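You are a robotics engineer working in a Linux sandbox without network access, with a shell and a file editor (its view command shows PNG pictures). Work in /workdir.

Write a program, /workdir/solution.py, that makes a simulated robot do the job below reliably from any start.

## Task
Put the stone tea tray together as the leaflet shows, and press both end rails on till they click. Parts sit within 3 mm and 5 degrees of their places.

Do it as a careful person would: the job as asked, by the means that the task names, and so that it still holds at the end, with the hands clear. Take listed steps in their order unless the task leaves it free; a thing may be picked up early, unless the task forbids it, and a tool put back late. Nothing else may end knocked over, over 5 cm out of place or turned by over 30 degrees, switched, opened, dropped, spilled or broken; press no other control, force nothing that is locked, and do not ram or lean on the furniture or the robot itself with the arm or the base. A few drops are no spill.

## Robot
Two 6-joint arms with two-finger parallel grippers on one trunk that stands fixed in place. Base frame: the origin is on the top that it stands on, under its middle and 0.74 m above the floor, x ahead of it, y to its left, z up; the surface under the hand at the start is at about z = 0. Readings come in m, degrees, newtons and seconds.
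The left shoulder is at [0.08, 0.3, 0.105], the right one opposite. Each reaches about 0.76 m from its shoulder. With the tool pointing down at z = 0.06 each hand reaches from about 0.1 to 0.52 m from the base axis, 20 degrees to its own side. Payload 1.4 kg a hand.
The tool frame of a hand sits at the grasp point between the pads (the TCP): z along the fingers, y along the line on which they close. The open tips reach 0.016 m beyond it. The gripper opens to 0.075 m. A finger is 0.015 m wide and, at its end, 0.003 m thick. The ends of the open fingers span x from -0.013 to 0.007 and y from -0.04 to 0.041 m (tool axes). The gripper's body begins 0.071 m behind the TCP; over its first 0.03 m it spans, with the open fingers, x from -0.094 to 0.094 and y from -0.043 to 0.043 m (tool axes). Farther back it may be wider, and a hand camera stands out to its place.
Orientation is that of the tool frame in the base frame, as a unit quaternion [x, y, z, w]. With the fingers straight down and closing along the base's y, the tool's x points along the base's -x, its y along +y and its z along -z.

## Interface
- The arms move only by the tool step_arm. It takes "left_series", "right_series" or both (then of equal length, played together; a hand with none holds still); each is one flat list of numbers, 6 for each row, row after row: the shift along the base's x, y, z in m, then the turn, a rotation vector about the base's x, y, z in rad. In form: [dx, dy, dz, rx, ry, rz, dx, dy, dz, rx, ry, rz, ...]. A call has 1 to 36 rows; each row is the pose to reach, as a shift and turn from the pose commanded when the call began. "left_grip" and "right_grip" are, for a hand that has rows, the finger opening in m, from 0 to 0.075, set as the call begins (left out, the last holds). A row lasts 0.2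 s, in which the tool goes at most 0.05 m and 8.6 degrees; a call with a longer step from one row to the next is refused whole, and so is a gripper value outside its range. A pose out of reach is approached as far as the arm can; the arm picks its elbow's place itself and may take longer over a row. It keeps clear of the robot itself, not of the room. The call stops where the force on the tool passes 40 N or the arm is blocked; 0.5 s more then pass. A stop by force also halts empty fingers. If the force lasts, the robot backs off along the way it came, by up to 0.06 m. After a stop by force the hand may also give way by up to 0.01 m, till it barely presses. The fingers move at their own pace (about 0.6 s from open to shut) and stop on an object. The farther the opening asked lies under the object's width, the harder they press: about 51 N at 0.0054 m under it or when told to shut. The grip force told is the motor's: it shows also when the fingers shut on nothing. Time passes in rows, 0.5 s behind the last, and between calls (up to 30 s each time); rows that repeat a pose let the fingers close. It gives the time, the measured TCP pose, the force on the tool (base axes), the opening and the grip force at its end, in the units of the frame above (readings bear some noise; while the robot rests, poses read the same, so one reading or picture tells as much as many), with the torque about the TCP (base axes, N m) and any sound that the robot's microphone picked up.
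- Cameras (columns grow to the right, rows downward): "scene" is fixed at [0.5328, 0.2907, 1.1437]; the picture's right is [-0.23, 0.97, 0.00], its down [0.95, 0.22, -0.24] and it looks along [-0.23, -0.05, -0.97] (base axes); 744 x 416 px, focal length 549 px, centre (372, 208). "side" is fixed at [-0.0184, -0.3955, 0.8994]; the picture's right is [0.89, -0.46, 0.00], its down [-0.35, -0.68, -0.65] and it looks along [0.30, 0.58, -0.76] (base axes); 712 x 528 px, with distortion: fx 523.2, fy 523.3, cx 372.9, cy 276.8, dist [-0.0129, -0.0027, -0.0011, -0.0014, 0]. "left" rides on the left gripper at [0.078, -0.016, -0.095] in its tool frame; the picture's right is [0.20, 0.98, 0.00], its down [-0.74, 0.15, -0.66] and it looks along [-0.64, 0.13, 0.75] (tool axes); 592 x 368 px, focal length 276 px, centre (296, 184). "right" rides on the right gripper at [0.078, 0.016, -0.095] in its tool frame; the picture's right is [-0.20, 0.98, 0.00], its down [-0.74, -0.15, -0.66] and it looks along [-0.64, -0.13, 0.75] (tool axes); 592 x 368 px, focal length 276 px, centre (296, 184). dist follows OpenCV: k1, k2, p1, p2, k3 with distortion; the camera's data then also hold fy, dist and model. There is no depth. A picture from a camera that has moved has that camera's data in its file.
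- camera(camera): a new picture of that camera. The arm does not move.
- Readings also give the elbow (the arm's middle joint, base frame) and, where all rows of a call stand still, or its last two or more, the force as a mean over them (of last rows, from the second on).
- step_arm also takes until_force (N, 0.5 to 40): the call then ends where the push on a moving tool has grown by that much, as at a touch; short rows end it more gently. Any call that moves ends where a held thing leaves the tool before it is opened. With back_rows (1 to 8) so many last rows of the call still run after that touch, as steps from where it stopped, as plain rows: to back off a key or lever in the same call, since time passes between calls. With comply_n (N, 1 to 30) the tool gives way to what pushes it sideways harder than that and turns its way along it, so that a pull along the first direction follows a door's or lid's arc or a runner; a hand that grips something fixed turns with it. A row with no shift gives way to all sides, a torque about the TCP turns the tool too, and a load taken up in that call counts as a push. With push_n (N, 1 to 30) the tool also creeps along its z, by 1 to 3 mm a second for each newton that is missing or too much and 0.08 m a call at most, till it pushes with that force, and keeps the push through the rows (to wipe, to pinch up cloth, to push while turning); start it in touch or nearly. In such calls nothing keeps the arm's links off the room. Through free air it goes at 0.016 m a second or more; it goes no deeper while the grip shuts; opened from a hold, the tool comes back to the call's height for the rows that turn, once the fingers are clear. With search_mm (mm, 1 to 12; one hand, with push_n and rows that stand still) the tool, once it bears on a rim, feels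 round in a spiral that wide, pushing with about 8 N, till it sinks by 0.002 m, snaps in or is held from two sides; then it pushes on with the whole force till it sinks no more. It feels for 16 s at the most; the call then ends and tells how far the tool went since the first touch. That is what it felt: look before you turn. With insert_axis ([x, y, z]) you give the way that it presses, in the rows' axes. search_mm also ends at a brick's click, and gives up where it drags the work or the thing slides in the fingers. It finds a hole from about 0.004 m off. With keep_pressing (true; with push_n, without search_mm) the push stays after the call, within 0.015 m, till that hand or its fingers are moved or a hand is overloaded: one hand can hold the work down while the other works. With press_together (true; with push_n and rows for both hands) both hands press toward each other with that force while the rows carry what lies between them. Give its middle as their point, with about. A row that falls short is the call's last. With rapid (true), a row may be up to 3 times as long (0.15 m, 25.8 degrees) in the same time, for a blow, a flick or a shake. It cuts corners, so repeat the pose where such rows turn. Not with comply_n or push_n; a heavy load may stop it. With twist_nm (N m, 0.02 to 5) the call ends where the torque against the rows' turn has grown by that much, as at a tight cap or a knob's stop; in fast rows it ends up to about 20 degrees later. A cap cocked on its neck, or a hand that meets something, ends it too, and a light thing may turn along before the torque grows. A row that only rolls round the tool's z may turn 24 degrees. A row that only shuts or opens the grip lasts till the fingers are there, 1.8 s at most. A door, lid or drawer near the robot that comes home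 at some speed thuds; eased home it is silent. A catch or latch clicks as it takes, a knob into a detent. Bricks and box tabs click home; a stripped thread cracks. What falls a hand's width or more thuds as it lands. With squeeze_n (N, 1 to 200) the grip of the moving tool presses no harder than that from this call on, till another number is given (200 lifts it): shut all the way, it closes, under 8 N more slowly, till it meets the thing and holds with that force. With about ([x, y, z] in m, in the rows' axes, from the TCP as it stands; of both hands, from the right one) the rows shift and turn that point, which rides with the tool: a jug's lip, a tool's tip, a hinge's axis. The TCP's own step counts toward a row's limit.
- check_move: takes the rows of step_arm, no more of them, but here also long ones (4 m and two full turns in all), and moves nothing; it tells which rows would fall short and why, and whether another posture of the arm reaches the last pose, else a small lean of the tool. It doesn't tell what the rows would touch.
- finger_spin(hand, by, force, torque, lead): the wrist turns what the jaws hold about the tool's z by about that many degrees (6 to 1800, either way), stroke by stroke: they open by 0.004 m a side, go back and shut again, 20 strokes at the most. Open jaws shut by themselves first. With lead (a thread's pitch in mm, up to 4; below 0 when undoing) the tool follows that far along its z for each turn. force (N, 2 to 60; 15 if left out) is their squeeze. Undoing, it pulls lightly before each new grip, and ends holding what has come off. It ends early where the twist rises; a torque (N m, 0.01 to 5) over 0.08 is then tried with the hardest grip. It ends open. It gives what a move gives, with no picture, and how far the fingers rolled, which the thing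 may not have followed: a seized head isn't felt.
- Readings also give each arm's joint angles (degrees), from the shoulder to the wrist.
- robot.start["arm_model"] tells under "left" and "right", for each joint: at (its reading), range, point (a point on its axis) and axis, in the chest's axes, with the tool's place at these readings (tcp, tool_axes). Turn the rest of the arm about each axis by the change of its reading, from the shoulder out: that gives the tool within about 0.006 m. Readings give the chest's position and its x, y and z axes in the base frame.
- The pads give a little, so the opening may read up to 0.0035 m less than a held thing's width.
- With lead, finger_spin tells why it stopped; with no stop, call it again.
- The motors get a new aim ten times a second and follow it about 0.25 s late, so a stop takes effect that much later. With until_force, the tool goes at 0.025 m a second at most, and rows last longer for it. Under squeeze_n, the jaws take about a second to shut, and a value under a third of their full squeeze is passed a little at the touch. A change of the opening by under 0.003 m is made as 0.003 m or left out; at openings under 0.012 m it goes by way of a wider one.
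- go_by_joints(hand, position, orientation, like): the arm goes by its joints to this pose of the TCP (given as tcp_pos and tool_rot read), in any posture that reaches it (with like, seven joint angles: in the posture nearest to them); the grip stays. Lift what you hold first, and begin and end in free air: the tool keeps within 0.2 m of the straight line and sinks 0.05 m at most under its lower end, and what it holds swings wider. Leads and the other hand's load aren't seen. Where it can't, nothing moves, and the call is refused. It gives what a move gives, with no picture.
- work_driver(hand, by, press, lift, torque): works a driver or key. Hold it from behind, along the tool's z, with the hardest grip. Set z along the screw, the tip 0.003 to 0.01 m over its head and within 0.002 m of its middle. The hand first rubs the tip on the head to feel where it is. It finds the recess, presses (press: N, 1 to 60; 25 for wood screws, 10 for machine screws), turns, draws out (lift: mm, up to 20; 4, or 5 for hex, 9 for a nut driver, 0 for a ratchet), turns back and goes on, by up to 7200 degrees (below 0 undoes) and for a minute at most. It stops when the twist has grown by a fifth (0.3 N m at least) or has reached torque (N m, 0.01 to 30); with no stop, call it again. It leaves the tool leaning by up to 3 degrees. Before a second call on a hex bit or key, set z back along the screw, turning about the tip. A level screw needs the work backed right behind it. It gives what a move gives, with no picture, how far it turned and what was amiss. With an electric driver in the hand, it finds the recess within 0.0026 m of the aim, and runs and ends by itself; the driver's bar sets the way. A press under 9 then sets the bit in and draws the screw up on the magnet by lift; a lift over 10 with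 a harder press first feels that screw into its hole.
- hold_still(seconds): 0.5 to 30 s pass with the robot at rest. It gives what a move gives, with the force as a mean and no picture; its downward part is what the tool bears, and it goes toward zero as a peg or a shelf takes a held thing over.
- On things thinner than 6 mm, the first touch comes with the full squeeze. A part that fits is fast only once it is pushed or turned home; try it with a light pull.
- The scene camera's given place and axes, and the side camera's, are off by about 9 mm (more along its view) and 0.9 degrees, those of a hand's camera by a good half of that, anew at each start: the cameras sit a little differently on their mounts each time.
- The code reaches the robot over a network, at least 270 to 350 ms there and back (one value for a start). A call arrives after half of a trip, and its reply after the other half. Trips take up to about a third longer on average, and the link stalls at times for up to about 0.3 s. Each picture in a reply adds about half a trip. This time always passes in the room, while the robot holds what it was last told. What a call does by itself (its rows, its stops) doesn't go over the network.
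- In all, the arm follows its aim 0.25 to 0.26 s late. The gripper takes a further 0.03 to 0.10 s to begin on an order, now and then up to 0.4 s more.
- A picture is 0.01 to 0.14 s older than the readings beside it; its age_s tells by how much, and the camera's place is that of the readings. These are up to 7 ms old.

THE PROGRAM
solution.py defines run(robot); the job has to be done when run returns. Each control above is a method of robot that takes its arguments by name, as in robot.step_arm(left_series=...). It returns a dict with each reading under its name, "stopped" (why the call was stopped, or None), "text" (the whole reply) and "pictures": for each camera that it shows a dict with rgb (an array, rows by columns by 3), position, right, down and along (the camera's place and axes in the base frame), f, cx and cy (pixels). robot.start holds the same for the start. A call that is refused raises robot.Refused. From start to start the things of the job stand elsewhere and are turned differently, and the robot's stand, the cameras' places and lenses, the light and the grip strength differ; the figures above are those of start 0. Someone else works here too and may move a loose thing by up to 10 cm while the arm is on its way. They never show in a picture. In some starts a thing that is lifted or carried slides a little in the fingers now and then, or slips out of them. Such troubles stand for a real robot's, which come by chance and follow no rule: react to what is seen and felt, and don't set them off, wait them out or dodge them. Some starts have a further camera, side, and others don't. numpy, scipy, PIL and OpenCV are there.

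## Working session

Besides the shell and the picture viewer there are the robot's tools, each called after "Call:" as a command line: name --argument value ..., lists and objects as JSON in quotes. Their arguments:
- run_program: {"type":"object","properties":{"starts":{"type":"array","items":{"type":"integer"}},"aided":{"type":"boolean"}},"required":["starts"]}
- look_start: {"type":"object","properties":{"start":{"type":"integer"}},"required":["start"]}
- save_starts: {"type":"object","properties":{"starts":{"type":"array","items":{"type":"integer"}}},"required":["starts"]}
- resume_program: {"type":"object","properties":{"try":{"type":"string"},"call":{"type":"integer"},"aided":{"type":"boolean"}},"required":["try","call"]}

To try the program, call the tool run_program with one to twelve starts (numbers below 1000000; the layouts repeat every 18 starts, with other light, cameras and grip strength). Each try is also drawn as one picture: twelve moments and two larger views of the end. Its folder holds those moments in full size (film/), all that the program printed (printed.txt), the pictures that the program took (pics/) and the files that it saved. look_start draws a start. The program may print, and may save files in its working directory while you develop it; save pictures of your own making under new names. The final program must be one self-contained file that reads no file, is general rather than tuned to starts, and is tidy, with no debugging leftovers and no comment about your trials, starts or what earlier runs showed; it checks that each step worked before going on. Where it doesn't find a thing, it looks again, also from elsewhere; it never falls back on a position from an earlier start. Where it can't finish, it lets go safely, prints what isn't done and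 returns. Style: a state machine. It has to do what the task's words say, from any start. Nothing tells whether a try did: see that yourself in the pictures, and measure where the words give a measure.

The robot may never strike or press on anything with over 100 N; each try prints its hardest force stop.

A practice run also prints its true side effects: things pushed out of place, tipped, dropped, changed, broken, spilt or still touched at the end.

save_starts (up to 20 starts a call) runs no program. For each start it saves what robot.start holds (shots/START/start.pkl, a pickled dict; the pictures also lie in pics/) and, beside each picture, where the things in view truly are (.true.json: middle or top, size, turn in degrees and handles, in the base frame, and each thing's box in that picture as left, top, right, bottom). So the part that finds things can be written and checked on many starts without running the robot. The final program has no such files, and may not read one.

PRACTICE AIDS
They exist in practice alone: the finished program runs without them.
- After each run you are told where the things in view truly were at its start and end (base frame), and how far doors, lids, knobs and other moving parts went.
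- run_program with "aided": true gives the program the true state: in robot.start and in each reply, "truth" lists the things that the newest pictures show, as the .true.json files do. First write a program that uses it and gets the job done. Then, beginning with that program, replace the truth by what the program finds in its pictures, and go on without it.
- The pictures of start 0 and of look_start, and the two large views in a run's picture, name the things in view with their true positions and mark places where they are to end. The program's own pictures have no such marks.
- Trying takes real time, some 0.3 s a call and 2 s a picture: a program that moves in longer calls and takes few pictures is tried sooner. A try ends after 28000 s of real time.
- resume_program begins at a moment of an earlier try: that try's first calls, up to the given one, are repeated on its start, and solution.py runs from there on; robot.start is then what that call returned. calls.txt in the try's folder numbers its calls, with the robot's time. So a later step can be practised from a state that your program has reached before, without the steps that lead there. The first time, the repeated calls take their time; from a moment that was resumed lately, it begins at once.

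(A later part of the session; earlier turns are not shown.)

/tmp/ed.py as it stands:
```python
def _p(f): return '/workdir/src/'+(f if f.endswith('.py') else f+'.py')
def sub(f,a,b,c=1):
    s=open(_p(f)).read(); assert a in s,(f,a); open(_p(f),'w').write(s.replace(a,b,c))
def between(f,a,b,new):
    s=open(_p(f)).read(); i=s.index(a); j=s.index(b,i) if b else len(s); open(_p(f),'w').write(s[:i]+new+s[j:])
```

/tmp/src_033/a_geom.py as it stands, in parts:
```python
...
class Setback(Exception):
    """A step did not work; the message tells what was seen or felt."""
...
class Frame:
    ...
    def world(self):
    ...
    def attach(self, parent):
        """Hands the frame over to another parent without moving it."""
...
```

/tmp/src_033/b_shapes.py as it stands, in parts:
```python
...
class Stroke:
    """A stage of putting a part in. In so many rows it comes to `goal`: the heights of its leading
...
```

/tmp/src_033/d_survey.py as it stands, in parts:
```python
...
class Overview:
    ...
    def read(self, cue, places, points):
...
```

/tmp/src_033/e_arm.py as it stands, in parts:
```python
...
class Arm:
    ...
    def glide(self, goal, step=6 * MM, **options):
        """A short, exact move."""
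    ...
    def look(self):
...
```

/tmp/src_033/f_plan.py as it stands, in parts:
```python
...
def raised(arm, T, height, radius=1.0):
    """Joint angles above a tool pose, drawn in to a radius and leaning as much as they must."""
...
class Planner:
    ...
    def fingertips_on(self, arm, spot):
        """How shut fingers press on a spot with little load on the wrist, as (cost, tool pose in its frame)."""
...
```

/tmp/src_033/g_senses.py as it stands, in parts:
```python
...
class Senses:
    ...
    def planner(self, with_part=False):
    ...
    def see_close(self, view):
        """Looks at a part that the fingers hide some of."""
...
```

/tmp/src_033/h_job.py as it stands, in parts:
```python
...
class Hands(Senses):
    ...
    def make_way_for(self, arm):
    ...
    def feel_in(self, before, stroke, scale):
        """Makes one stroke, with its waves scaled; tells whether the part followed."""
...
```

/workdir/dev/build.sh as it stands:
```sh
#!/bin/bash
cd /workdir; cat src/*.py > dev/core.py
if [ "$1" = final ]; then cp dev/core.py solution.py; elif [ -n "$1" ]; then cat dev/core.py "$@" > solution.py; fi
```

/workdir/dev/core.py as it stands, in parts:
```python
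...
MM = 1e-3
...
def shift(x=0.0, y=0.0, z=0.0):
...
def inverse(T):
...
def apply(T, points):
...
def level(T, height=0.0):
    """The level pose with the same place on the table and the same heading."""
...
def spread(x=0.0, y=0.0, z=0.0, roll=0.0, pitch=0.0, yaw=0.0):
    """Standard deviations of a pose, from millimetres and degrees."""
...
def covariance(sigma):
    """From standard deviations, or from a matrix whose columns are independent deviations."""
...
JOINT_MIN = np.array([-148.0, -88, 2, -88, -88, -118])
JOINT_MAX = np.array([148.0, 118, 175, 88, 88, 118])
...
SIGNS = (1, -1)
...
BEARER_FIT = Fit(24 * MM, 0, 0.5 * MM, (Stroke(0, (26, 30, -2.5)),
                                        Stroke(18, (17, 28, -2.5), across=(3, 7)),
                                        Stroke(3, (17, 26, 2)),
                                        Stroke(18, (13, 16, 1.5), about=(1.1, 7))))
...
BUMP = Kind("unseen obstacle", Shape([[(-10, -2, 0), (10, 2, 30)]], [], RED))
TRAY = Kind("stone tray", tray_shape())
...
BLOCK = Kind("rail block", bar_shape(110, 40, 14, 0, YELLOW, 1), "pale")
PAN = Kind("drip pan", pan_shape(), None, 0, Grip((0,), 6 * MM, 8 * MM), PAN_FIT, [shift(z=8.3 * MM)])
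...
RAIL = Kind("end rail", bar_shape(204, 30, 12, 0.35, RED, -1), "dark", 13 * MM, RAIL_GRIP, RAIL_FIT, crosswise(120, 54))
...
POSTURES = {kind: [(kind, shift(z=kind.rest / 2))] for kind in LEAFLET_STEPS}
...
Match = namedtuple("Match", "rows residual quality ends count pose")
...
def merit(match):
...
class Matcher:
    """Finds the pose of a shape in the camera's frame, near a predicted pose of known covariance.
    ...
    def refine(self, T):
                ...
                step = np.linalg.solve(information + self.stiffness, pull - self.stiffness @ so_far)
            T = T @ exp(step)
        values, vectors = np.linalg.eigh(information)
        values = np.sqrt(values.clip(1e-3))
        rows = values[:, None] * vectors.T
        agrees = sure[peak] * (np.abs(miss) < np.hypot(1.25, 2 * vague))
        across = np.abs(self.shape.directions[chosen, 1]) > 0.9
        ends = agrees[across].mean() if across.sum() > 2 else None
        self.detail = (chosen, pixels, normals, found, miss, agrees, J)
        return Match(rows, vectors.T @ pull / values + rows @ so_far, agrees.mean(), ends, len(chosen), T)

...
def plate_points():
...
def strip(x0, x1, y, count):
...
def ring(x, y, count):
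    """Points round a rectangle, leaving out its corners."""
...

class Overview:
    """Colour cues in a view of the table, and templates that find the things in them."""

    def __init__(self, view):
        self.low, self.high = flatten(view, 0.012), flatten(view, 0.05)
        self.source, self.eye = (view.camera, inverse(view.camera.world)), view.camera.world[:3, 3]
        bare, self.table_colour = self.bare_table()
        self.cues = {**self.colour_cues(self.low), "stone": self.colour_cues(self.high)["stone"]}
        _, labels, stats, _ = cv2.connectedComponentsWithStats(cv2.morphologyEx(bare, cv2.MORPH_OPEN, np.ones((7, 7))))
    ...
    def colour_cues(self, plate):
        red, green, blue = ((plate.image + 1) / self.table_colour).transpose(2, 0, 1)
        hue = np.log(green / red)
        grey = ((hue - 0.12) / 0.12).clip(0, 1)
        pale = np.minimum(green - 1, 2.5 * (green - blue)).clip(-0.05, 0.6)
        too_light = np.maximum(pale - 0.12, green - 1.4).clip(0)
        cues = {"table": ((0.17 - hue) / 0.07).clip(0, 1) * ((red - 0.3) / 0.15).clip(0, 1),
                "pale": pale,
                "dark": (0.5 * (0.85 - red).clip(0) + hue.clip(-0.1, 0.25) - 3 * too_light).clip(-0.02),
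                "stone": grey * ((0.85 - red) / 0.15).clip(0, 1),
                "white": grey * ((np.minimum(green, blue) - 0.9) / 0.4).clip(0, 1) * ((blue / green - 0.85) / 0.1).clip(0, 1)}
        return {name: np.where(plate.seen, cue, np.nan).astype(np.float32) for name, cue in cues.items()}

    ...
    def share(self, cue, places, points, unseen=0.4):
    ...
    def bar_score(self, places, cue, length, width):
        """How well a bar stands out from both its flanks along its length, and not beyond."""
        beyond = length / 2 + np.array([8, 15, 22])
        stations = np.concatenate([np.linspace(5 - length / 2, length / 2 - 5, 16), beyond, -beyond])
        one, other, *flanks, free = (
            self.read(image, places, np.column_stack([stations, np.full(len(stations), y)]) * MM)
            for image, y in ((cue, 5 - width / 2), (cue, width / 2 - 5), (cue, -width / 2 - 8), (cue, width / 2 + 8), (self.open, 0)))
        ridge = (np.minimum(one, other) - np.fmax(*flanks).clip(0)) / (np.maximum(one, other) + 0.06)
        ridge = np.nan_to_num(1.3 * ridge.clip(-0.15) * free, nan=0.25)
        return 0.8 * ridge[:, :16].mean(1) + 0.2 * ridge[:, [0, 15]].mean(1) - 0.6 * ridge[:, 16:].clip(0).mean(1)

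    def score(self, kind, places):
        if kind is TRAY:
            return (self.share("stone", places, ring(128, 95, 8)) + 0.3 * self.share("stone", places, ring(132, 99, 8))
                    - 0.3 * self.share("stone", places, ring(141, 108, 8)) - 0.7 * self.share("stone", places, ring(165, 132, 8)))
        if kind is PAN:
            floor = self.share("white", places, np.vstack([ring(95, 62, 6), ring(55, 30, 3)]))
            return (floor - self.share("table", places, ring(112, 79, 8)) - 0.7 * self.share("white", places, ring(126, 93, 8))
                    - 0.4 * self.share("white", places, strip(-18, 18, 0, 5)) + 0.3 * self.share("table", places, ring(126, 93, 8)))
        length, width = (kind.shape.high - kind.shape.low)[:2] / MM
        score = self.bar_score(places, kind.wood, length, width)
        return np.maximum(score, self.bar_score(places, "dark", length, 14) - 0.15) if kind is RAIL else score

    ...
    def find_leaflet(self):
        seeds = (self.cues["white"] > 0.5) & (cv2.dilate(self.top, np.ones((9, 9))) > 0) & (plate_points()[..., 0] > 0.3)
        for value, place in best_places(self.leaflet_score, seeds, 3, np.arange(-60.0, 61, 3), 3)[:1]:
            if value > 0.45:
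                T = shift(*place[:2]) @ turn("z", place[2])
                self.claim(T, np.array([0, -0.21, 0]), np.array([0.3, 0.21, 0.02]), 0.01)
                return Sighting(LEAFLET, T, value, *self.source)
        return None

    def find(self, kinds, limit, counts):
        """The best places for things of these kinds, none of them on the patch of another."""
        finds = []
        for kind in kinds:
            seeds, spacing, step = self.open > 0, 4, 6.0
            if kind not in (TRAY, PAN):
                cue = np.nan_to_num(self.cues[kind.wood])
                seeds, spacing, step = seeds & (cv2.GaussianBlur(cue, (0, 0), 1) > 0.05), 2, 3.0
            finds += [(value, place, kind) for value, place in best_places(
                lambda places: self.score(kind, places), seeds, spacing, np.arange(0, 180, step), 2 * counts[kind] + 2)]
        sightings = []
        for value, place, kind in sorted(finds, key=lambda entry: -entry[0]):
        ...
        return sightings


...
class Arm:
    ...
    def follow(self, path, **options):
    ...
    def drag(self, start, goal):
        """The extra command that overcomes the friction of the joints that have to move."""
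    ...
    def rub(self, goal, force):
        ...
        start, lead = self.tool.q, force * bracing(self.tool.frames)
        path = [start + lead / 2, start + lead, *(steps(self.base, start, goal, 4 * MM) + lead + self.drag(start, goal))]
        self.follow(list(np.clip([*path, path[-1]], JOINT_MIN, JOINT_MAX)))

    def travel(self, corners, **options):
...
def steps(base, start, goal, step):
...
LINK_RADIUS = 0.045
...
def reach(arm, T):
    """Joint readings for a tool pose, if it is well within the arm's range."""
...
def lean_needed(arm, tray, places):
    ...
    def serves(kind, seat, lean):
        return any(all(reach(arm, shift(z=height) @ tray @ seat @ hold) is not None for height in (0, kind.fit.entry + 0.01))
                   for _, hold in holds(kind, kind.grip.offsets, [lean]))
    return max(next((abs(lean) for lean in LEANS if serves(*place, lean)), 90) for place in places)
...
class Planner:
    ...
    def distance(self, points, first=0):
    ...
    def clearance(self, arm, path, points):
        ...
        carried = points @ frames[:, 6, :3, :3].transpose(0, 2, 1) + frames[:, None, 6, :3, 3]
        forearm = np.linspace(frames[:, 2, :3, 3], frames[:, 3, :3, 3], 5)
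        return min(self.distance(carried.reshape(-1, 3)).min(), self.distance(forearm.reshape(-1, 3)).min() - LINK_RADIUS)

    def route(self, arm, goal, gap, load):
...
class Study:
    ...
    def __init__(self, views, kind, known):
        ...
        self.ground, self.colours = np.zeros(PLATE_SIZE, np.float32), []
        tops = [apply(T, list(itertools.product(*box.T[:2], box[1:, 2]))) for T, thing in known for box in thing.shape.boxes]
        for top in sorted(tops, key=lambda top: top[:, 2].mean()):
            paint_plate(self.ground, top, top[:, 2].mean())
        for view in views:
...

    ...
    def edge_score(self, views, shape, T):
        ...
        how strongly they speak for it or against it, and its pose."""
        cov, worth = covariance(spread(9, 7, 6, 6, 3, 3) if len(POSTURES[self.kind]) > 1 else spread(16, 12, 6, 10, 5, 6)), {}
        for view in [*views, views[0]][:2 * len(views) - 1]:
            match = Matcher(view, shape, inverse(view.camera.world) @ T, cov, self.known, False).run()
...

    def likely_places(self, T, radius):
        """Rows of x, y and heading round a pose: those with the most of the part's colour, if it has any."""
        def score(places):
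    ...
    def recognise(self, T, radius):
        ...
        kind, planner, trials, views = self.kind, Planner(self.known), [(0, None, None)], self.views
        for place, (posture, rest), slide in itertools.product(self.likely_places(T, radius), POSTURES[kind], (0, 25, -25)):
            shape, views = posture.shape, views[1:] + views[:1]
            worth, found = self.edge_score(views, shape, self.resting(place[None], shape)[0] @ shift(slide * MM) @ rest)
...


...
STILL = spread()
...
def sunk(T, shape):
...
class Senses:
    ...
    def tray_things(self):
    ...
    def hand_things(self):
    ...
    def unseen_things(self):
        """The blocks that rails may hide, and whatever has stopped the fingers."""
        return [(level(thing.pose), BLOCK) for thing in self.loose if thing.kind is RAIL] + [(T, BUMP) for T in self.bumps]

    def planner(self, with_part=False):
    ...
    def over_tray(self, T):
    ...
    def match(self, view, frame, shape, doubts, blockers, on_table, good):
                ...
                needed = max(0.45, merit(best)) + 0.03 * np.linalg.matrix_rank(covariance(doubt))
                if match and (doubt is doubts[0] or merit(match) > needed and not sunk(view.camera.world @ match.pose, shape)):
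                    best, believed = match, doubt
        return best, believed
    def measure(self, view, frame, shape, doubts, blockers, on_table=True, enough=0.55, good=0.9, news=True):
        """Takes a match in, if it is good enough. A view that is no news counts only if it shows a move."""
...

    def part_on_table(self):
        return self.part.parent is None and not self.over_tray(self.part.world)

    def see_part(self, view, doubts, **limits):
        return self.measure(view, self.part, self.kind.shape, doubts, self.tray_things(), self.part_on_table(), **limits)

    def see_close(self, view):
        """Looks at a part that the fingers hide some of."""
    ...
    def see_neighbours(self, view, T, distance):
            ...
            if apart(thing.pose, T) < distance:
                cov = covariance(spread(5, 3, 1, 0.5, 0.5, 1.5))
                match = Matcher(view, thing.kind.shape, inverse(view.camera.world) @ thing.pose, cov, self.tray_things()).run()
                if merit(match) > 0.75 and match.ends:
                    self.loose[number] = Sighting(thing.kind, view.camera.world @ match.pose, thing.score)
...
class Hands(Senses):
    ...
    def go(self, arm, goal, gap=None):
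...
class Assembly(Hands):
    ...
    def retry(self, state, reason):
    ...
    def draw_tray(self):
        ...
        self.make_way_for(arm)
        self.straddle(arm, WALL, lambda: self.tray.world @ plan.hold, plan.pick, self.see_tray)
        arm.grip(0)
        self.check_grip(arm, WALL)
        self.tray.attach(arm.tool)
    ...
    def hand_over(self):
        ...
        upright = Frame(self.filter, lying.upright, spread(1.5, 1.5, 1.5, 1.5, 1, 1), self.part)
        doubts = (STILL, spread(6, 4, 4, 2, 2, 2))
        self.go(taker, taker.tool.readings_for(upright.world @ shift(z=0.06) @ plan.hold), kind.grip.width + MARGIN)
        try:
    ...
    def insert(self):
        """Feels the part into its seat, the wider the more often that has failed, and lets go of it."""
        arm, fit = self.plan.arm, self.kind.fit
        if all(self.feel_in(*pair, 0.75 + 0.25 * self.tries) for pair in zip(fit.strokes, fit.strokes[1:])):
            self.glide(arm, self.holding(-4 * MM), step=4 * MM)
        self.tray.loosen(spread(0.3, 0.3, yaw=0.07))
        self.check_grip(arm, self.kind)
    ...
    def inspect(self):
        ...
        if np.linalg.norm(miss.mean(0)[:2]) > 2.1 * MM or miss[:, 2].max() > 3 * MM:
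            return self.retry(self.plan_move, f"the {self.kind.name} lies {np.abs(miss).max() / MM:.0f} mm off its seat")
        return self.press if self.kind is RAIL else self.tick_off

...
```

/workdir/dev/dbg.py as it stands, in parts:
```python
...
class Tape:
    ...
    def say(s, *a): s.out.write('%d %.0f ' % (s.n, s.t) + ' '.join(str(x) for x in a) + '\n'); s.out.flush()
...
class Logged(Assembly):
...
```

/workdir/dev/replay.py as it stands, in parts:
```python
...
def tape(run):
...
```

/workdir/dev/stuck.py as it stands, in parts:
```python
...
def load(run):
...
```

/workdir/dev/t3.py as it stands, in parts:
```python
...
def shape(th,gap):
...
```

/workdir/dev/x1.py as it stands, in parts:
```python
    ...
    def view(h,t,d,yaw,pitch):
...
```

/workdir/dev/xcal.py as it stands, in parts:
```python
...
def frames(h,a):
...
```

```bash
cd /workdir; cat > /tmp/e3.py <<'EOF'
exec(open('/tmp/ed.py').read())
sub('b_shapes', '''                                        Stroke(18, (17, 28, -2.5), across=(3, 7)),
''', '''                                        Stroke(21, (21.5, 29, -2.5), across=(3.2, 7)),
                                        Stroke(14, (17, 28, -2.5), across=(4.5, 7)),
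''')
sub('h_job', '''        arm, fit = self.plan.arm, self.kind.fit
        if all(self.feel_in(*pair, 0.75 + 0.25 * self.tries) for pair in zip(fit.strokes, fit.strokes[1:])):
''', '''        arm, fit = self.plan.arm, self.kind.fit
        scale = (0.75 + 0.25 * self.tries) * (-1) ** (self.tries - 1)
        if all(self.feel_in(*pair, scale) for pair in zip(fit.strokes, fit.strokes[1:])):
''')
EOF
python3 /tmp/e3.py; cat src/a_geom.py; sed -n 108,128p src/d_survey.py
```

```text
"""Puts the stone tea tray together: drip pan, bearers, pale slats, dark slats, end rails.

Lengths are in metres and joint angles in degrees; poses are 4 x 4 matrices, and small
changes of a pose are 6-vectors (shift, rotation vector). A Kalman filter holds the poses
of all things and cameras together with the errors of the arms, and every picture feeds it
through a match of model edges. The job itself is the state machine `Assembly`.
"""
import itertools
from collections import defaultdict, namedtuple
from dataclasses import dataclass

import cv2
import numpy as np
from scipy.ndimage import gaussian_filter1d
from scipy.spatial.transform import Rotation

MM = 1e-3
DEG = np.pi / 180
cv2.setNumThreads(1)


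class Setback(Exception):
    """A step did not work; the message tells what was seen or felt."""


# ---------------------------------------------------------------- poses

def pose(position=(0, 0, 0), rotation=np.eye(3)):
    T = np.eye(4)
    T[:3, :3], T[:3, 3] = rotation, position
    return T


def shift(x=0.0, y=0.0, z=0.0):
    return pose((x, y, z))


def turn(axis, degrees):
    """Rotation about the x, y or z axis."""
    i, j = {"x": (1, 2), "y": (2, 0), "z": (0, 1)}[axis]
    T = np.eye(4)
    T[i, i] = T[j, j] = np.cos(degrees * DEG)
    T[j, i] = np.sin(degrees * DEG)
    T[i, j] = -T[j, i]
    return T


def inverse(T):
    return pose(-T[:3, :3].T @ T[:3, 3], T[:3, :3].T)


def exp(step):
    return pose(step[:3], cv2.Rodrigues(np.array(step[3:], float))[0])


def log(T):
    return np.concatenate([T[:3, 3], Rotation.from_matrix(T[:3, :3]).as_rotvec()])


def apply(T, points):
    return np.asarray(points) @ T[:3, :3].T + T[:3, 3]


def adjoint(T):
    """Carries a small change of pose from the axes of T to the axes that T is given in."""
    x, y, z = T[:3, 3]
    A = np.zeros((6, 6))
    A[:3, :3] = A[3:, 3:] = T[:3, :3]
    A[:3, 3:] = np.array([[0, -z, y], [z, 0, -x], [-y, x, 0]]) @ T[:3, :3]
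    return A


def heading(T):
    return np.arctan2(T[1, 0], T[0, 0]) / DEG


def level(T, height=0.0):
    """The level pose with the same place on the table and the same heading."""
    return shift(*T[:2, 3], height) @ turn("z", heading(T))


def apart(A, B):
    """Distance between two poses as seen from above."""
    return np.linalg.norm((A - B)[:2, 3])


def spread(x=0.0, y=0.0, z=0.0, roll=0.0, pitch=0.0, yaw=0.0):
    """Standard deviations of a pose, from millimetres and degrees."""
    return np.array([x * MM, y * MM, z * MM, roll * DEG, pitch * DEG, yaw * DEG])


def covariance(sigma):
    """From standard deviations, or from a matrix whose columns are independent deviations."""
    return np.diag(np.square(sigma)) if np.ndim(sigma) == 1 else sigma @ sigma.T


# ---------------------------------------------------------------- arm kinematics

SIDE = {"left": 1, "right": -1}
DOWN = np.diag([-1.0, 1.0, -1.0, 1.0])
TCP_FROM_WRIST = np.array([0.044, 0, 0.1663])
UPPER_ARM, FOREARM, ELBOW_OFFSET, WRIST_LINK = 0.264, 0.245, 0.06, 0.074
JOINT_MIN = np.array([-148.0, -88, 2, -88, -88, -118])
JOINT_MAX = np.array([148.0, 118, 175, 88, 88, 118])
JOINT_AXES = (2, 1, 1, 1, 0, 2)
JOINT_STIFFNESS = np.array([80.0, 80, 80, 10, 10, 10])
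FINGERTIP = 16 * MM


def arm_base(hand):
    return shift(0.06, 0.3 * SIDE[hand], 0.105)


def links(base, q):
    """The frames of the six joints and, last, that of the tool."""
    steps = (turn("z", q[0]),
             shift(x=0.02) @ turn("y", q[1]),
             shift(z=UPPER_ARM) @ turn("y", q[2] - 90),
             shift(FOREARM, 0, ELBOW_OFFSET) @ turn("y", q[3] - 90),
             shift(z=-WRIST_LINK) @ turn("x", q[4]),
             turn("z", q[5]),
             DOWN @ pose(TCP_FROM_WRIST))
    return np.array(list(itertools.accumulate(steps, np.matmul, initial=base))[1:])


def solve_joints(base, T):
    """Joint angles for a tool pose, regardless of their limits; None if it is too far."""
    T = inverse(base) @ T
    wrist = T[:3, 3] - T[:3, :3] @ TCP_FROM_WRIST
    swing = np.arctan2(wrist[1], wrist[0])
    R = turn("z", -swing / DEG) @ T @ DOWN
    pitch = np.arctan2(R[0, 2], R[2, 2])
    out = np.hypot(wrist[0], wrist[1]) - 0.02 + WRIST_LINK * np.sin(pitch)
    up = wrist[2] + WRIST_LINK * np.cos(pitch)
    lower = np.hypot(FOREARM, ELBOW_OFFSET)
    cosine = (out ** 2 + up ** 2 - UPPER_ARM ** 2 - lower ** 2) / (2 * UPPER_ARM * lower)
    if abs(cosine) > 0.97:
        return None
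    bend = np.arccos(cosine)
    shoulder = np.arctan2(out, up) - np.arctan2(lower * np.sin(bend), UPPER_ARM + lower * cosine)
    elbow = bend + np.arctan2(ELBOW_OFFSET, FOREARM)
    return np.array([swing, shoulder, elbow, pitch + np.pi - shoulder - elbow,
                     -np.arcsin(np.clip(R[1, 2], -1, 1)), np.arctan2(R[1, 0], R[1, 1])]) / DEG


def joint_room(q):
    """Degrees left to the nearest joint limit."""
    return -np.inf if q is None else min((q - JOINT_MIN).min(), (JOINT_MAX - q).min())


def gravity_torques(frames):
    joints, axes = frames[:6, :3, 3], frames[range(6), :3, JOINT_AXES]
    centres = np.vstack([joints[0], (joints[1:4] + joints[2:5]) / 2, joints[4],
                         apply(frames[6], (-0.035, 0, -0.09))])
    weights = 9.81 * np.triu(np.tile([0, 1.5, 1.0, 0.45, 0.4, 0.7], (6, 1)))
    levers = weights @ centres - weights.sum(1)[:, None] * joints
    return levers[:, 0] * axes[:, 1] - levers[:, 1] * axes[:, 0]


def bracing(frames):
    """By how much the commands must lead the joints for each newton that the fingertips press down with."""
    joints, axes = frames[:6, :3, 3], frames[range(6), :3, JOINT_AXES]
    return -np.cross(axes, apply(frames[6], (0, 0, FINGERTIP)) - joints)[:, 2] / JOINT_STIFFNESS / DEG


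def camera_mount(hand):
    along = np.array([-0.6429, 0.1331 * SIDE[hand], 0.7543])
    along /= np.linalg.norm(along)
    right = np.array([along[1], -along[0], 0]) / np.hypot(along[0], along[1])
    return pose((0.078, -0.016 * SIDE[hand], -0.0945), np.column_stack([right, np.cross(along, right), along]))


# ---------------------------------------------------------------- the filter

class Filter:
    """Joint covariance of all that is estimated; each member keeps its own mean."""

    def __init__(self):
        self.cov = np.zeros((0, 0))
        self.members = []

    def enrol(self, member, sigma):
        size = len(self.cov)
        self.cov = np.pad(self.cov, (0, len(sigma)))
        self.members.append(member)
        member.slot = slice(size, size + len(sigma))
        self.blur(member.slot, sigma)

    def blur(self, slot, sigma):
        self.cov[slot, slot] += covariance(sigma)

    def fade(self, slot, keep):
        self.cov[slot] *= np.reshape(keep, (-1, 1))
        self.cov[:, slot] *= keep

    def select(self, slot):
        return np.eye(len(self.cov))[slot]

    def replace(self, slot, J):
        """Makes a member a linear function of all that was estimated so far."""
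        change = np.eye(len(self.cov))
        change[slot] = J
        self.cov = change @ self.cov @ change.T

    def surprise(self, J, residual):
        return residual @ np.linalg.solve(J @ self.cov @ J.T + np.eye(len(J)), residual)

    def update(self, J, residual):
        """Takes in measurements whose noise has unit variance."""
        cross = self.cov @ J.T
        gain = np.linalg.solve(J @ cross + np.eye(len(J)), cross.T).T
        self.cov -= gain @ cross.T
        self.cov = (self.cov + self.cov.T) / 2
        step = gain @ residual
        for member in self.members:
            member.correct(step[member.slot])


class Frame:
    """An uncertain pose, given in the base frame or in a parent that carries it."""

    def __init__(self, estimate, local, sigma, parent=None):
        self.filter, self.local, self.parent = estimate, local, parent
        estimate.enrol(self, sigma)

    @property
    def world(self):
        return self.local if self.parent is None else self.parent.world @ self.local

    def jacobian(self):
        J = np.zeros((6, len(self.filter.cov))) if self.parent is None else self.parent.jacobian()
        J[:, self.slot] += adjoint(self.world)
        return J

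    def against(self, other):
        """Jacobian of this pose as seen from another frame, in its own axes."""
        return adjoint(inverse(self.world)) @ (self.jacobian() - (0 if other is None else other.jacobian()))

    def correct(self, step):
        self.local = self.local @ exp(step)

    def loosen(self, sigma):
        self.filter.blur(self.slot, sigma)

    def reset(self, local, sigma, parent=None):
        self.local, self.parent = local, parent
        self.filter.fade(self.slot, 0.0)
        self.loosen(sigma)

    def move(self, offset):
        """Takes another frame on the same body for this one."""
        self.filter.replace(self.slot, adjoint(inverse(offset)) @ self.filter.select(self.slot))
        self.local = self.local @ offset

    def pin(self, local, sigma):
        """Takes in the knowledge that the pose is this one, as far as the deviations are finite."""
        self.filter.update(self.filter.select(self.slot) / sigma[:, None], log(inverse(self.local) @ local) / sigma)

    def attach(self, parent):
        """Hands the frame over to another parent without moving it."""
        self.filter.replace(self.slot, self.against(parent))
        self.local = self.world if parent is None else inverse(parent.world) @ self.world
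        self.parent = parent


class Tool:
    """Where the tool truly is for given joint readings.

    Each joint has a fixed offset, a sag under gravity, a backlash, and a rest that changes
    whenever it moves.
    """
    REST = np.array([0.07, 0.04, 0.04, 0.06, 0.06, 0.06])
    DRIFT = np.array([0.01, 0.015, 0.015, 0.025, 0.025, 0.025])

    def __init__(self, estimate, hand, q):
        self.filter, self.q, self.slack = estimate, q, np.zeros(6)
        lean = exp([0, 0, 0, 0.25 * DEG * SIDE[hand], -0.75 * DEG, 0])
        self.base = Frame(estimate, arm_base(hand) @ lean, spread(6, 5, 3, 0.3, 0.3, 0))
        self.errors = np.array([np.zeros(6), [0, 0.035, 0.02, 0.3, 0.5, 0],
                                [-0.14, -0.04, -0.02, -0.02, -0.02, -0.02], np.zeros(6)])
        estimate.enrol(self, np.concatenate([[1, 0.7, 1.2, 3, 3, 3], [0, 0.03, 0.06, 0.3, 0.4, 0.1],
                                             [0.04, 0.02, 0.02, 0.02, 0.02, 0.02], self.REST]))
        self.correct(np.zeros(24))

    def correct(self, step):
        self.errors = self.errors + step.reshape(4, 6)
        self.frames = links(self.base.local, self.q + self.deviation(self.q))
        self.world = self.frames[6]

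    def factors(self, q):
        return np.array([np.ones(6), gravity_torques(links(self.base.local, q)), self.slack, np.ones(6)])

    def deviation(self, q):
        return (self.errors * self.factors(q)).sum(0)

    def twists(self):
        """Motion of the tool for one degree of each joint."""
        axes = self.frames[range(6), :3, JOINT_AXES]
        return np.hstack([np.cross(self.frames[:6, :3, 3], axes), axes]).T * DEG

    def jacobian(self):
        J = self.base.jacobian()
        J[:, self.slot] = np.tile(self.twists(), 4) * self.factors(self.q).ravel()
        return J

    def moved_to(self, q, slack=None):
        """Takes new joint readings; `slack` tells on which side the backlash now lies."""
        travel = q - self.q
        keep = np.exp(-np.abs(travel) / 0.6)
        rest = slice(self.slot.stop - 6, self.slot.stop)
        self.filter.fade(rest, keep)
        self.filter.blur(rest, self.REST * np.sqrt(1 - keep ** 2))
        self.filter.blur(slice(self.slot.start, self.slot.start + 6), self.DRIFT * np.sqrt(np.abs(travel).max() / 30))
        self.errors[3] *= keep
        self.q, self.slack = q, np.clip(self.slack + travel / 0.14, -1, 1) if slack is None else slack
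        self.correct(np.zeros(24))

    def at(self, q):
        return links(self.base.local, q + self.deviation(q))[6]

    def readings_for(self, T):
        q = solve_joints(self.base.local, T)
        return None if q is None else q - self.deviation(q - self.errors[0])
        crowd = [(np.abs(samples - tint).max(1) < 0.06).sum() for tint in samples[::20]]
        bare = self.low.seen & (np.abs(tints - samples[::20][np.argmax(crowd)]).max(-1) < 0.09)
        colour = np.median(logs[bare & ahead], axis=0)
        bare &= logs[..., 0] > colour[0] - 1
        for _ in range(3):
            for radius, trust in ((51, 1e-3), (21, 0.05)):
                near = [cv2.blur(cv2.blur(field.astype(np.float32), (radius, radius)), (radius, radius))
                        for field in (logs * bare[..., None], bare)]
                colour = (near[0] + trust * colour) / (near[1][..., None] + trust)
            bare = self.low.seen & (np.abs(tints - np.diff(colour, axis=-1)).max(-1) < 0.06)
            bare &= np.abs(logs - colour)[..., 0] < 0.25
        return bare.astype(np.uint8), np.exp(colour)

    def colour_cues(self, plate):
        red, green, blue = ((plate.image + 1) / self.table_colour).transpose(2, 0, 1)
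        hue = np.log(green / red)
        grey = ((hue - 0.12) / 0.12).clip(0, 1)
        pale = np.minimum(green - 1, 2.5 * (green - blue)).clip(-0.05, 0.6)
        too_light = np.maximum(pale - 0.12, green - 1.4).clip(0)
        cues = {"table": ((0.17 - hue) / 0.07).clip(0, 1) * ((red - 0.3) / 0.15).clip(0, 1),
                "pale": pale,
```

```bash
cd /workdir; python3 - <<'EOF'
import pickle, glob, collections
c=collections.Counter()
for f in sorted(glob.glob('runs/0[23]*/tape.pkl'))+glob.glob('shots/*/start.pkl'):
    try: o=pickle.load(open(f,'rb'))
    except Exception as e: continue
    for k,p in o.get('pictures',{}).items(): c[k,'dist' in p]+=1
print(c)
EOF
cat > /tmp/lint.py <<'EOF'
import ast,sys,re,collections
src=open('/workdir/dev/core.py').read(); t=ast.parse(src)
names=collections.Counter(re.findall(r'[A-Za-z_]\w*',src))
for n in ast.walk(t):
    if isinstance(n,(ast.FunctionDef,ast.ClassDef)) and names[n.name]<2: print('unused def',n.name)
    if isinstance(n,ast.Name) and isinstance(n.ctx,ast.Store) and names[n.id]<2: print('unused name',n.id,n.lineno)
    if isinstance(n,ast.Attribute) and isinstance(n.ctx,ast.Store) and names[n.attr]<2: print('unused attr',n.attr,n.lineno)
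    if isinstance(n,ast.FunctionDef):
        loads={x.id for x in ast.walk(n) if isinstance(x,ast.Name) and isinstance(x.ctx,ast.Load)}
        for x in ast.walk(n):
            if isinstance(x,ast.Name) and isinstance(x.ctx,ast.Store) and x.id not in loads and x.id!='_': print('local unused',n.name,x.id)
        for a in n.args.args:
            if a.arg not in loads and a.arg!='self': print('arg unused',n.name,a.arg)
for i,l in enumerate(src.split('\n'),1):
    if len(l)>120: print(i,len(l),l.strip()[:60])
EOF
dev/build.sh; python3 /tmp/lint.py
```

```text
Counter({('scene', False): 90, ('right', False): 90, ('left', False): 90, ('side', True): 90})
unused attr detail 747
890 126 "white": grey * ((np.minimum(green, blue) - 0.9) / 0.4).clip
905 134 for image, y in ((cue, 5 - width / 2), (cue, width / 2 - 5),
913 130 - 0.3 * self.share("stone", places, ring(141, 108, 8)) - 0.7
916 127 return (floor - self.share("table", places, ring(112, 79, 8)
917 132 - 0.4 * self.share("white", places, strip(-18, 18, 0, 5)) + 
943 121 seeds = (self.cues["white"] > 0.5) & (cv2.dilate(self.top, n
1082 121 path = [start + lead / 2, start + lead, *(steps(self.base, s
1225 125 return any(all(reach(arm, shift(z=height) @ tray @ seat @ ho
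1269 122 return min(self.distance(carried.reshape(-1, 3)).min(), self
1475 125 tops = [apply(T, list(itertools.product(*box.T[:2], box[1:, 
1513 126 cov, worth = covariance(spread(9, 7, 6, 6, 3, 3) if len(POST
1539 124 for place, (posture, rest), slide in itertools.product(self.
1602 123 return [(level(thing.pose), BLOCK) for thing in self.loose i
1637 127 if match and (doubt is doubts[0] or merit(match) > needed an
1685 121 return self.measure(view, self.part, self.kind.shape, doubts
1702 127 match = Matcher(view, thing.kind.shape, inverse(view.camera.
2190 125 lambda view: self.measure(view, upright, kind.shape, doubts,
2303 121 return self.retry(self.plan_move, f"the {self.kind.name} lie
```

```bash
cd /workdir; cat > /tmp/e4.py <<'EOF'
exec(open('/tmp/ed.py').read())
sub('c_vision', '''        self.detail = (chosen, pixels, normals, found, miss, agrees, J)
''', '')
sub('d_survey', '''        cues = {"table"''', '''        white = ((np.minimum(green, blue) - 0.9) / 0.4).clip(0, 1) * ((blue / green - 0.85) / 0.1).clip(0, 1)
        cues = {"table"''')
sub('d_survey', '''grey * ((np.minimum(green, blue) - 0.9) / 0.4).clip(0, 1) * ((blue / green - 0.85) / 0.1).clip(0, 1)}''', 'grey * white}')
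between('d_survey', '''        one, other, *flanks, free = (''', '''        ridge = (np.minimum(one''', '''        lines = ((cue, 5 - width / 2), (cue, width / 2 - 5), (cue, -width / 2 - 8), (cue, width / 2 + 8), (self.open, 0))
        one, other, *flanks, free = (self.read(image, places, np.outer(stations, (MM, 0)) + (0, y * MM))
                                     for image, y in lines)
''')
between('d_survey', '''    def score(self, kind, places):''', '''        length, width = (kind.shape.high''', '''    def score(self, kind, places):
        if kind in TEMPLATES:
            return sum(weight * self.share(cue, places, points) for weight, cue, points in TEMPLATES[kind])
''')
sub('d_survey', '''class Overview:''', '''TEMPLATES = {TRAY: [(1, "stone", ring(128, 95, 8)), (0.3, "stone", ring(132, 99, 8)),
                    (-0.3, "stone", ring(141, 108, 8)), (-0.7, "stone", ring(165, 132, 8))],
             PAN: [(1, "white", np.vstack([ring(95, 62, 6), ring(55, 30, 3)])), (-0.4, "white", strip(-18, 18, 0, 5)),
                   (-1, "table", ring(112, 79, 8)), (-0.7, "white", ring(126, 93, 8)),
                   (0.3, "table", ring(126, 93, 8))]}


class Overview:''')
sub('d_survey', 'if kind not in (TRAY, PAN):', 'if kind not in TEMPLATES:')
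sub('d_survey', '''        seeds = (self.cues["white"] > 0.5) & (cv2.dilate(self.top, np.ones((9, 9))) > 0) & (plate_points()[..., 0] > 0.3)
''', '''        far_side = (cv2.dilate(self.top, np.ones((9, 9))) > 0) & (plate_points()[..., 0] > 0.3)
        seeds = far_side & (self.cues["white"] > 0.5)
''')
sub('d_survey', '''        lines = ((cue, 5 - width / 2), (cue, width / 2 - 5), (cue, -width / 2 - 8), (cue, width / 2 + 8), (self.open, 0))
''', '''        lines = [(cue, s * y) for y in (width / 2 - 5, width / 2 + 8) for s in SIGNS] + [(self.open, 0)]
''')
sub('e_arm', '''        path = [start + lead / 2, start + lead, *(steps(self.base, start, goal, 4 * MM) + lead + self.drag(start, goal))]
        self.follow(list(np.clip([*path, path[-1]], JOINT_MIN, JOINT_MAX)))
''', '''        path = steps(self.base, start, goal, 4 * MM) + lead + self.drag(start, goal)
        self.follow(list(np.clip([start + lead / 2, start + lead, *path, path[-1]], JOINT_MIN, JOINT_MAX)))
''')
sub('f_plan', '''        return any(all(reach(arm, shift(z=height) @ tray @ seat @ hold) is not None for height in (0, kind.fit.entry + 0.01))
''', '''        poses = [shift(z=height) @ tray @ seat for height in (0, kind.fit.entry + 0.01)]
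        return any(all(reach(arm, T @ hold) is not None for T in poses)
''')
sub('f_plan', '''        forearm = np.linspace(frames[:, 2, :3, 3], frames[:, 3, :3, 3], 5)
        return min(self.distance(carried.reshape(-1, 3)).min(), self.distance(forearm.reshape(-1, 3)).min() - LINK_RADIUS)
''', '''        forearm = np.linspace(frames[:, 2, :3, 3], frames[:, 3, :3, 3], 5).reshape(-1, 3)
        return min(self.distance(carried.reshape(-1, 3)).min(), self.distance(forearm).min() - LINK_RADIUS)
''')
sub('g_a_study', '''        tops = [apply(T, list(itertools.product(*box.T[:2], box[1:, 2]))) for T, thing in known for box in thing.shape.boxes]
''', '''        tops = [apply(T, list(itertools.product(*box.T[:2], box[1:, 2])))
                for T, thing in known for box in thing.shape.boxes]
''')
sub('g_a_study', '''        cov, worth = covariance(spread(9, 7, 6, 6, 3, 3) if len(POSTURES[self.kind]) > 1 else spread(16, 12, 6, 10, 5, 6)), {}
''', '''        cov = covariance(spread(9, 7, 6, 6, 3, 3) if len(POSTURES[self.kind]) > 1 else spread(16, 12, 6, 10, 5, 6))
        worth = {}
''')
sub('g_a_study', '''        for place, (posture, rest), slide in itertools.product(self.likely_places(T, radius), POSTURES[kind], (0, 25, -25)):
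''', '''        places = self.likely_places(T, radius)
        for place, (posture, rest), slide in itertools.product(places, POSTURES[kind], (0, 25, -25)):
''')
sub('g_senses', '''        return [(level(thing.pose), BLOCK) for thing in self.loose if thing.kind is RAIL] + [(T, BUMP) for T in self.bumps]
''', '''        blocks = [(level(thing.pose), BLOCK) for thing in self.loose if thing.kind is RAIL]
        return blocks + [(T, BUMP) for T in self.bumps]
''')
sub('g_senses', '''                if match and (doubt is doubts[0] or merit(match) > needed and not sunk(view.camera.world @ match.pose, shape)):
''', '''                convincing = merit(match) > needed and not sunk(view.camera.world @ match.pose, shape)
                if convincing or match and doubt is doubts[0]:
''')
sub('g_senses', '''    def part_on_table(self):
        return self.part.parent is None and not self.over_tray(self.part.world)

    def see_part(self, view, doubts, **limits):
        return self.measure(view, self.part, self.kind.shape, doubts, self.tray_things(), self.part_on_table(), **limits)
''', '''    def see_part(self, view, doubts, **limits):
        on_table = self.part.parent is None and not self.over_tray(self.part.world)
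        return self.measure(view, self.part, self.kind.shape, doubts, self.tray_things(), on_table, **limits)
''')
sub('g_senses', '''                cov = covariance(spread(5, 3, 1, 0.5, 0.5, 1.5))
                match = Matcher(view, thing.kind.shape, inverse(view.camera.world) @ thing.pose, cov, self.tray_things()).run()
''', '''                predicted, cov = inverse(view.camera.world) @ thing.pose, covariance(spread(5, 3, 1, 0.5, 0.5, 1.5))
                match = Matcher(view, thing.kind.shape, predicted, cov, self.tray_things()).run()
''')
sub('h_job', '''        doubts = (STILL, spread(6, 4, 4, 2, 2, 2))
        self.go(taker''', '''
        def see(view):
            doubts = (STILL, spread(6, 4, 4, 2, 2, 2))
            return self.measure(view, upright, kind.shape, doubts, self.hand_things(), False, 0.38, 0.8)

        self.go(taker''')
sub('h_job', '''plan.hold,
                          lambda view: self.measure(view, upright, kind.shape, doubts, self.hand_things(), False, 0.38, 0.8))
''', '''plan.hold, see)
''')
sub('h_job', '''            return self.retry(self.plan_move, f"the {self.kind.name} lies {np.abs(miss).max() / MM:.0f} mm off its seat")
''', '''            distance = np.linalg.norm(miss, axis=1).max()
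            return self.retry(self.plan_move, f"the {self.kind.name} lies {distance / MM:.0f} mm off its seat")
''')
EOF
python3 /tmp/e4.py; cat > dev/build.sh <<'EOF'
#!/bin/bash
cd /workdir; cat src/*.py | sed 's/^\(        \)return Match(rows, vectors.T/\1self.detail = (chosen, pixels, normals, found, miss, agrees, J); return Match(rows, vectors.T/' > dev/core.py
if [ "$1" = final ]; then cat src/*.py > solution.py; elif [ -n "$1" ]; then cat dev/core.py "$@" > solution.py; fi
EOF
dev/build.sh; python3 /tmp/lint.py; grep -n "part_on_table" -r src dev/*.py | grep -v core
cat > /tmp/last.py <<'EOF'
class Last(Logged):
    def __init__(s, robot):
        super().__init__(robot); s.seated, s.todo = s.todo[:-1], s.todo[-1:]; s.lost = shift(0.35, 0.2, 0.1)
def run(robot):
    tape = Tape(robot)
    try: Last(tape).run()
    except Exception: tape.say(traceback.format_exc()); raise
Logged.STOP = staticmethod(lambda s, name: s.setbacks > 6)
EOF
dev/build.sh dev/dbg.py /tmp/last.py; sed -n '815,819p' runs/032_start64/calls.txt | cut -c1-100
```

```text
unused attr detail 747
747 171 self.detail = (chosen, pixels, normals, found, miss, agrees,
815 2305.3 s camera
816 2313.5 s step_arm
817 2313.8 s camera
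818 2322.9 s step_arm
819 2325.4 s step_arm
```

Call:
resume_program --try "032_start64" --call 817 --aided true

```text
start 64: the program ran to its end; ended at 2752 s after 221 calls; force stops 0; side effects: none; picture: runs/034_start64/film.png
truly, at the start (base frame, m): stone tea tray middle [0.414, 0.157, 0.027], turned 86.0 degrees; drip pan middle [0.377, 0.429, 0.01], turned 4.0 degrees; notched bearer middle [0.383, 0.577, 0.01], turned 92.0 degrees; notched bearer middle [0.436, 0.685, 0.01], turned -42.0 degrees; pale slat middle [0.392, -0.061, 0.007], turned -4.0 degrees; dark slat middle [0.356, -0.137, 0.007], turned -4.0 degrees; pale slat middle [0.362, -0.016, 0.007], turned 4.0 degrees; pale slat middle [0.502, -0.32, 0.007], turned -167.0 degrees; pale slat middle [0.386, -0.098, 0.007], turned 0.0 degrees; dark slat middle [0.399, -0.177, 0.007], turned 2.0 degrees; pale slat middle [0.348, -0.243, 0.007], turned -4.0 degrees; end rail middle [0.27, 0.202, 0.012], turned -179.0 degrees; end rail middle [0.166, 0.068, 0.015], turned -18.0 degrees; rail block middle [0.215, 0.295, 0.007], turned -90.0 degrees; tea tray leaflet middle [0.678, 0.113, 0.133], turned -94.0 degrees; rail block middle [0.166, 0.068, 0.007], turned -108.0 degrees
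truly, at the end (base frame, m): stone tea tray middle [0.414, 0.157, 0.027], turned 86.0 degrees; drip pan middle [0.413, 0.157, 0.018], turned -93.0 degrees; notched bearer middle [0.418, 0.227, 0.04], turned 87.0 degrees; notched bearer middle [0.41, 0.088, 0.04], turned -94.0 degrees; pale slat middle [0.439, 0.157, 0.048], turned -93.0 degrees; dark slat middle [0.464, 0.155, 0.048], turned -93.0 degrees; pale slat middle [0.489, 0.152, 0.048], turned -93.0 degrees; pale slat middle [0.339, 0.162, 0.048], turned -93.0 degrees; pale slat middle [0.414, 0.158, 0.048], turned -93.0 degrees; dark slat middle [0.364, 0.161, 0.048], turned 87.0 degrees; pale slat middle [0.389, 0.16, 0.048], turned 87.0 degrees; end rail middle [0.287, 0.206, 0.01], turned 179.0 degrees; end rail middle [0.421, 0.277, 0.055], turned 86.0 degrees; rail block middle [0.215, 0.295, 0.007], turned -90.0 degrees; rail block middle [0.166, 0.068, 0.007], turned -108.0 degrees; tea tray leaflet middle [0.678, 0.113, 0.133], turned -94.0 degrees
Setback: neither hand has room to take the end rail.
Setback: no fingertip reaches the end rail.
Setback: no fingertip reaches the end rail.
Setback: no fingertip reaches the end rail.
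Setback: no fingertip reaches the end rail.
Setback: no fingertip reaches the end rail.
Setback: no fingertip reaches the end rail.
```

```bash
cd /workdir; cat > /tmp/e5.py <<'EOF'
exec(open('/tmp/ed.py').read())
between('h_job', '''        move, top = planner.slide(''', '''        self.part.attach(arm.tool)
        try:
            arm.rub''', '''        move = planner.slide(self.arms, kind, self.part.world)
        if move is None:
            raise Setback(f"neither hand has room to take the {kind.name}")

        def top():
            T = self.part.world @ shift(np.copysign(12.5 * MM, move @ self.part.world[:3, 0]), 0, kind.shape.high[2])
            return level(T, T[2, 3])

        options = [(*planner.fingertips_on(arm, top()), arm) for arm in self.arms]
        cost, tool, arm = min(options, key=lambda option: option[0])
        if cost == np.inf:
            raise Setback(f"no fingertip reaches the {kind.name}")
        self.make_way_for(arm)
        self.go(arm, raised(arm, top() @ tool, (top() @ tool)[2, 3] + 0.03), 0)
        for height in (8 * MM, -1.5 * MM):
            self.see_close(self.look(arm))
            self.glide(arm, shift(z=height) @ top() @ tool)
''')
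EOF
python3 /tmp/e5.py; dev/build.sh dev/dbg.py /tmp/last.py
```

```text
(no output)
```

Call:
resume_program --try "032_start64" --call 817 --aided true

```text
start 64: the program ran to its end; ended at 2838 s after 209 calls; force stops 0; side effects: none; picture: runs/035_start64/film.png
truly, at the start (base frame, m): stone tea tray middle [0.414, 0.157, 0.027], turned 86.0 degrees; drip pan middle [0.377, 0.429, 0.01], turned 4.0 degrees; notched bearer middle [0.383, 0.577, 0.01], turned 92.0 degrees; notched bearer middle [0.436, 0.685, 0.01], turned -42.0 degrees; pale slat middle [0.392, -0.061, 0.007], turned -4.0 degrees; dark slat middle [0.356, -0.137, 0.007], turned -4.0 degrees; pale slat middle [0.362, -0.016, 0.007], turned 4.0 degrees; pale slat middle [0.502, -0.32, 0.007], turned -167.0 degrees; pale slat middle [0.386, -0.098, 0.007], turned 0.0 degrees; dark slat middle [0.399, -0.177, 0.007], turned 2.0 degrees; pale slat middle [0.348, -0.243, 0.007], turned -4.0 degrees; end rail middle [0.27, 0.202, 0.012], turned -179.0 degrees; end rail middle [0.166, 0.068, 0.015], turned -18.0 degrees; rail block middle [0.215, 0.295, 0.007], turned -90.0 degrees; tea tray leaflet middle [0.678, 0.113, 0.133], turned -94.0 degrees; rail block middle [0.166, 0.068, 0.007], turned -108.0 degrees
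truly, at the end (base frame, m): stone tea tray middle [0.414, 0.157, 0.027], turned 86.0 degrees; drip pan middle [0.413, 0.157, 0.018], turned -93.0 degrees; notched bearer middle [0.418, 0.227, 0.04], turned 87.0 degrees; notched bearer middle [0.41, 0.088, 0.04], turned -94.0 degrees; pale slat middle [0.439, 0.157, 0.048], turned -93.0 degrees; dark slat middle [0.464, 0.155, 0.048], turned -93.0 degrees; pale slat middle [0.489, 0.152, 0.048], turned -93.0 degrees; pale slat middle [0.339, 0.162, 0.048], turned -93.0 degrees; pale slat middle [0.414, 0.158, 0.048], turned -93.0 degrees; dark slat middle [0.364, 0.161, 0.048], turned 87.0 degrees; pale slat middle [0.389, 0.16, 0.048], turned 87.0 degrees; end rail middle [0.407, 0.037, 0.055], turned 86.0 degrees; end rail middle [0.421, 0.277, 0.055], turned 86.0 degrees
Setback: neither hand has room to take the end rail.
Setback: the end rail had to be moved to make room for the fingers.
Setback: the fingers read 0 mm, so they don't hold the end rail.
Setback: the hand stays 5 mm from its place at the end rail.
The tea tray is put together.
```

```bash
cd /workdir; grep -E "SETBACK|recognise|plan |NUDGE|survey" runs/035_start64/log.txt | sed -E 's/ +/ /g' | cut -c1-150
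```

```text
1 0 survey leaflet rail(167,51,72|108) rail(221,287,91|104)
45 2448 recognise 0 7.14 [292. 202. 7. 34. 34. 84.] 6s true-est [ 4. 10.5 3.7 0.5] TILT 41
45 2448 NUDGE
45 2448 SETBACK neither hand has room to take the end rail
48 2469 survey leaflet rail(168,58,71|109) rail(221,290,91|109)
55 2492 recognise 0 5.58 [291. 201. 8. 31. 29. 85.] 6s true-est [ 4.7 8.5 4.1 -0.1] TILT 41
55 2492 NUDGE
87 2530 SETBACK the end rail had to be moved to make room for the fingers
90 2542 survey leaflet rail(167,61,72|109) rail(198,288,106|104)
97 2564 recognise 0 5.59 [243. 241. 9. 27. 35. 100.] 6s true-est [4.9 7.1 5.2 0.2] TILT 41
107 2564 plan end rail left cost 16.7 lean 24 off 52 roll 6 at [243. 241. 9.]
114 2587 SETBACK the fingers read 0 mm, so they don't hold the end rail
122 2609 survey leaflet rail(166,61,72|109) rail(197,290,107|105)
129 2632 recognise 0 7.34 [243. 240. 9. 28. 36. 102.] 6s true-est [ 6.7 4.6 6.1 -0.4] TILT 41
137 2632 plan end rail left cost 16.5 lean 24 off 52 roll 6 at [243. 240. 9.]
149 2661 SETBACK the hand stays 5 mm from its place at the end rail
154 2677 survey leaflet rail(165,60,72|109) rail(197,283,108|106)
160 2696 recognise 0 7.66 [242. 239. 9. 28. 36. 102.] 7s true-est [ 7.1 3.9 6.9 -0.4] TILT 41
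163 2696 plan end rail left cost 7.3 relay lean 10 off 73 roll 6 at [242. 239. 9.]
181 2746 recognise 0 6.81 [340. 403. 12. -0. -0. 60.] 7s true-est [ 3.9 4.6 -1.1 -0.1]
181 2746 plan end rail left cost 0.8 lean 0 off 45 roll 0 at [340. 403. 12.]
```

```bash
cd /workdir; cat > /tmp/e6.py <<'EOF'
exec(open('/tmp/ed.py').read())
between('f_plan', '''            touching = [(self.distance(apply(source, body)''', '''                room = min(0.012''', '''            gaps = np.array([self.distance(apply(source, body) + share * step, 1) for share in np.linspace(0, 1.2, 10)])
            touching = (gaps[..., None] < (1 * MM, 6 * MM)).sum(1)
            if (touching <= touching[0] + (0, 1)).all():
''')
EOF
python3 /tmp/e6.py; dev/build.sh dev/dbg.py; python3 /tmp/lint.py; cp -r src /tmp/src_036
```

```text
unused attr detail 747
747 171 self.detail = (chosen, pixels, normals, found, miss, agrees,
```

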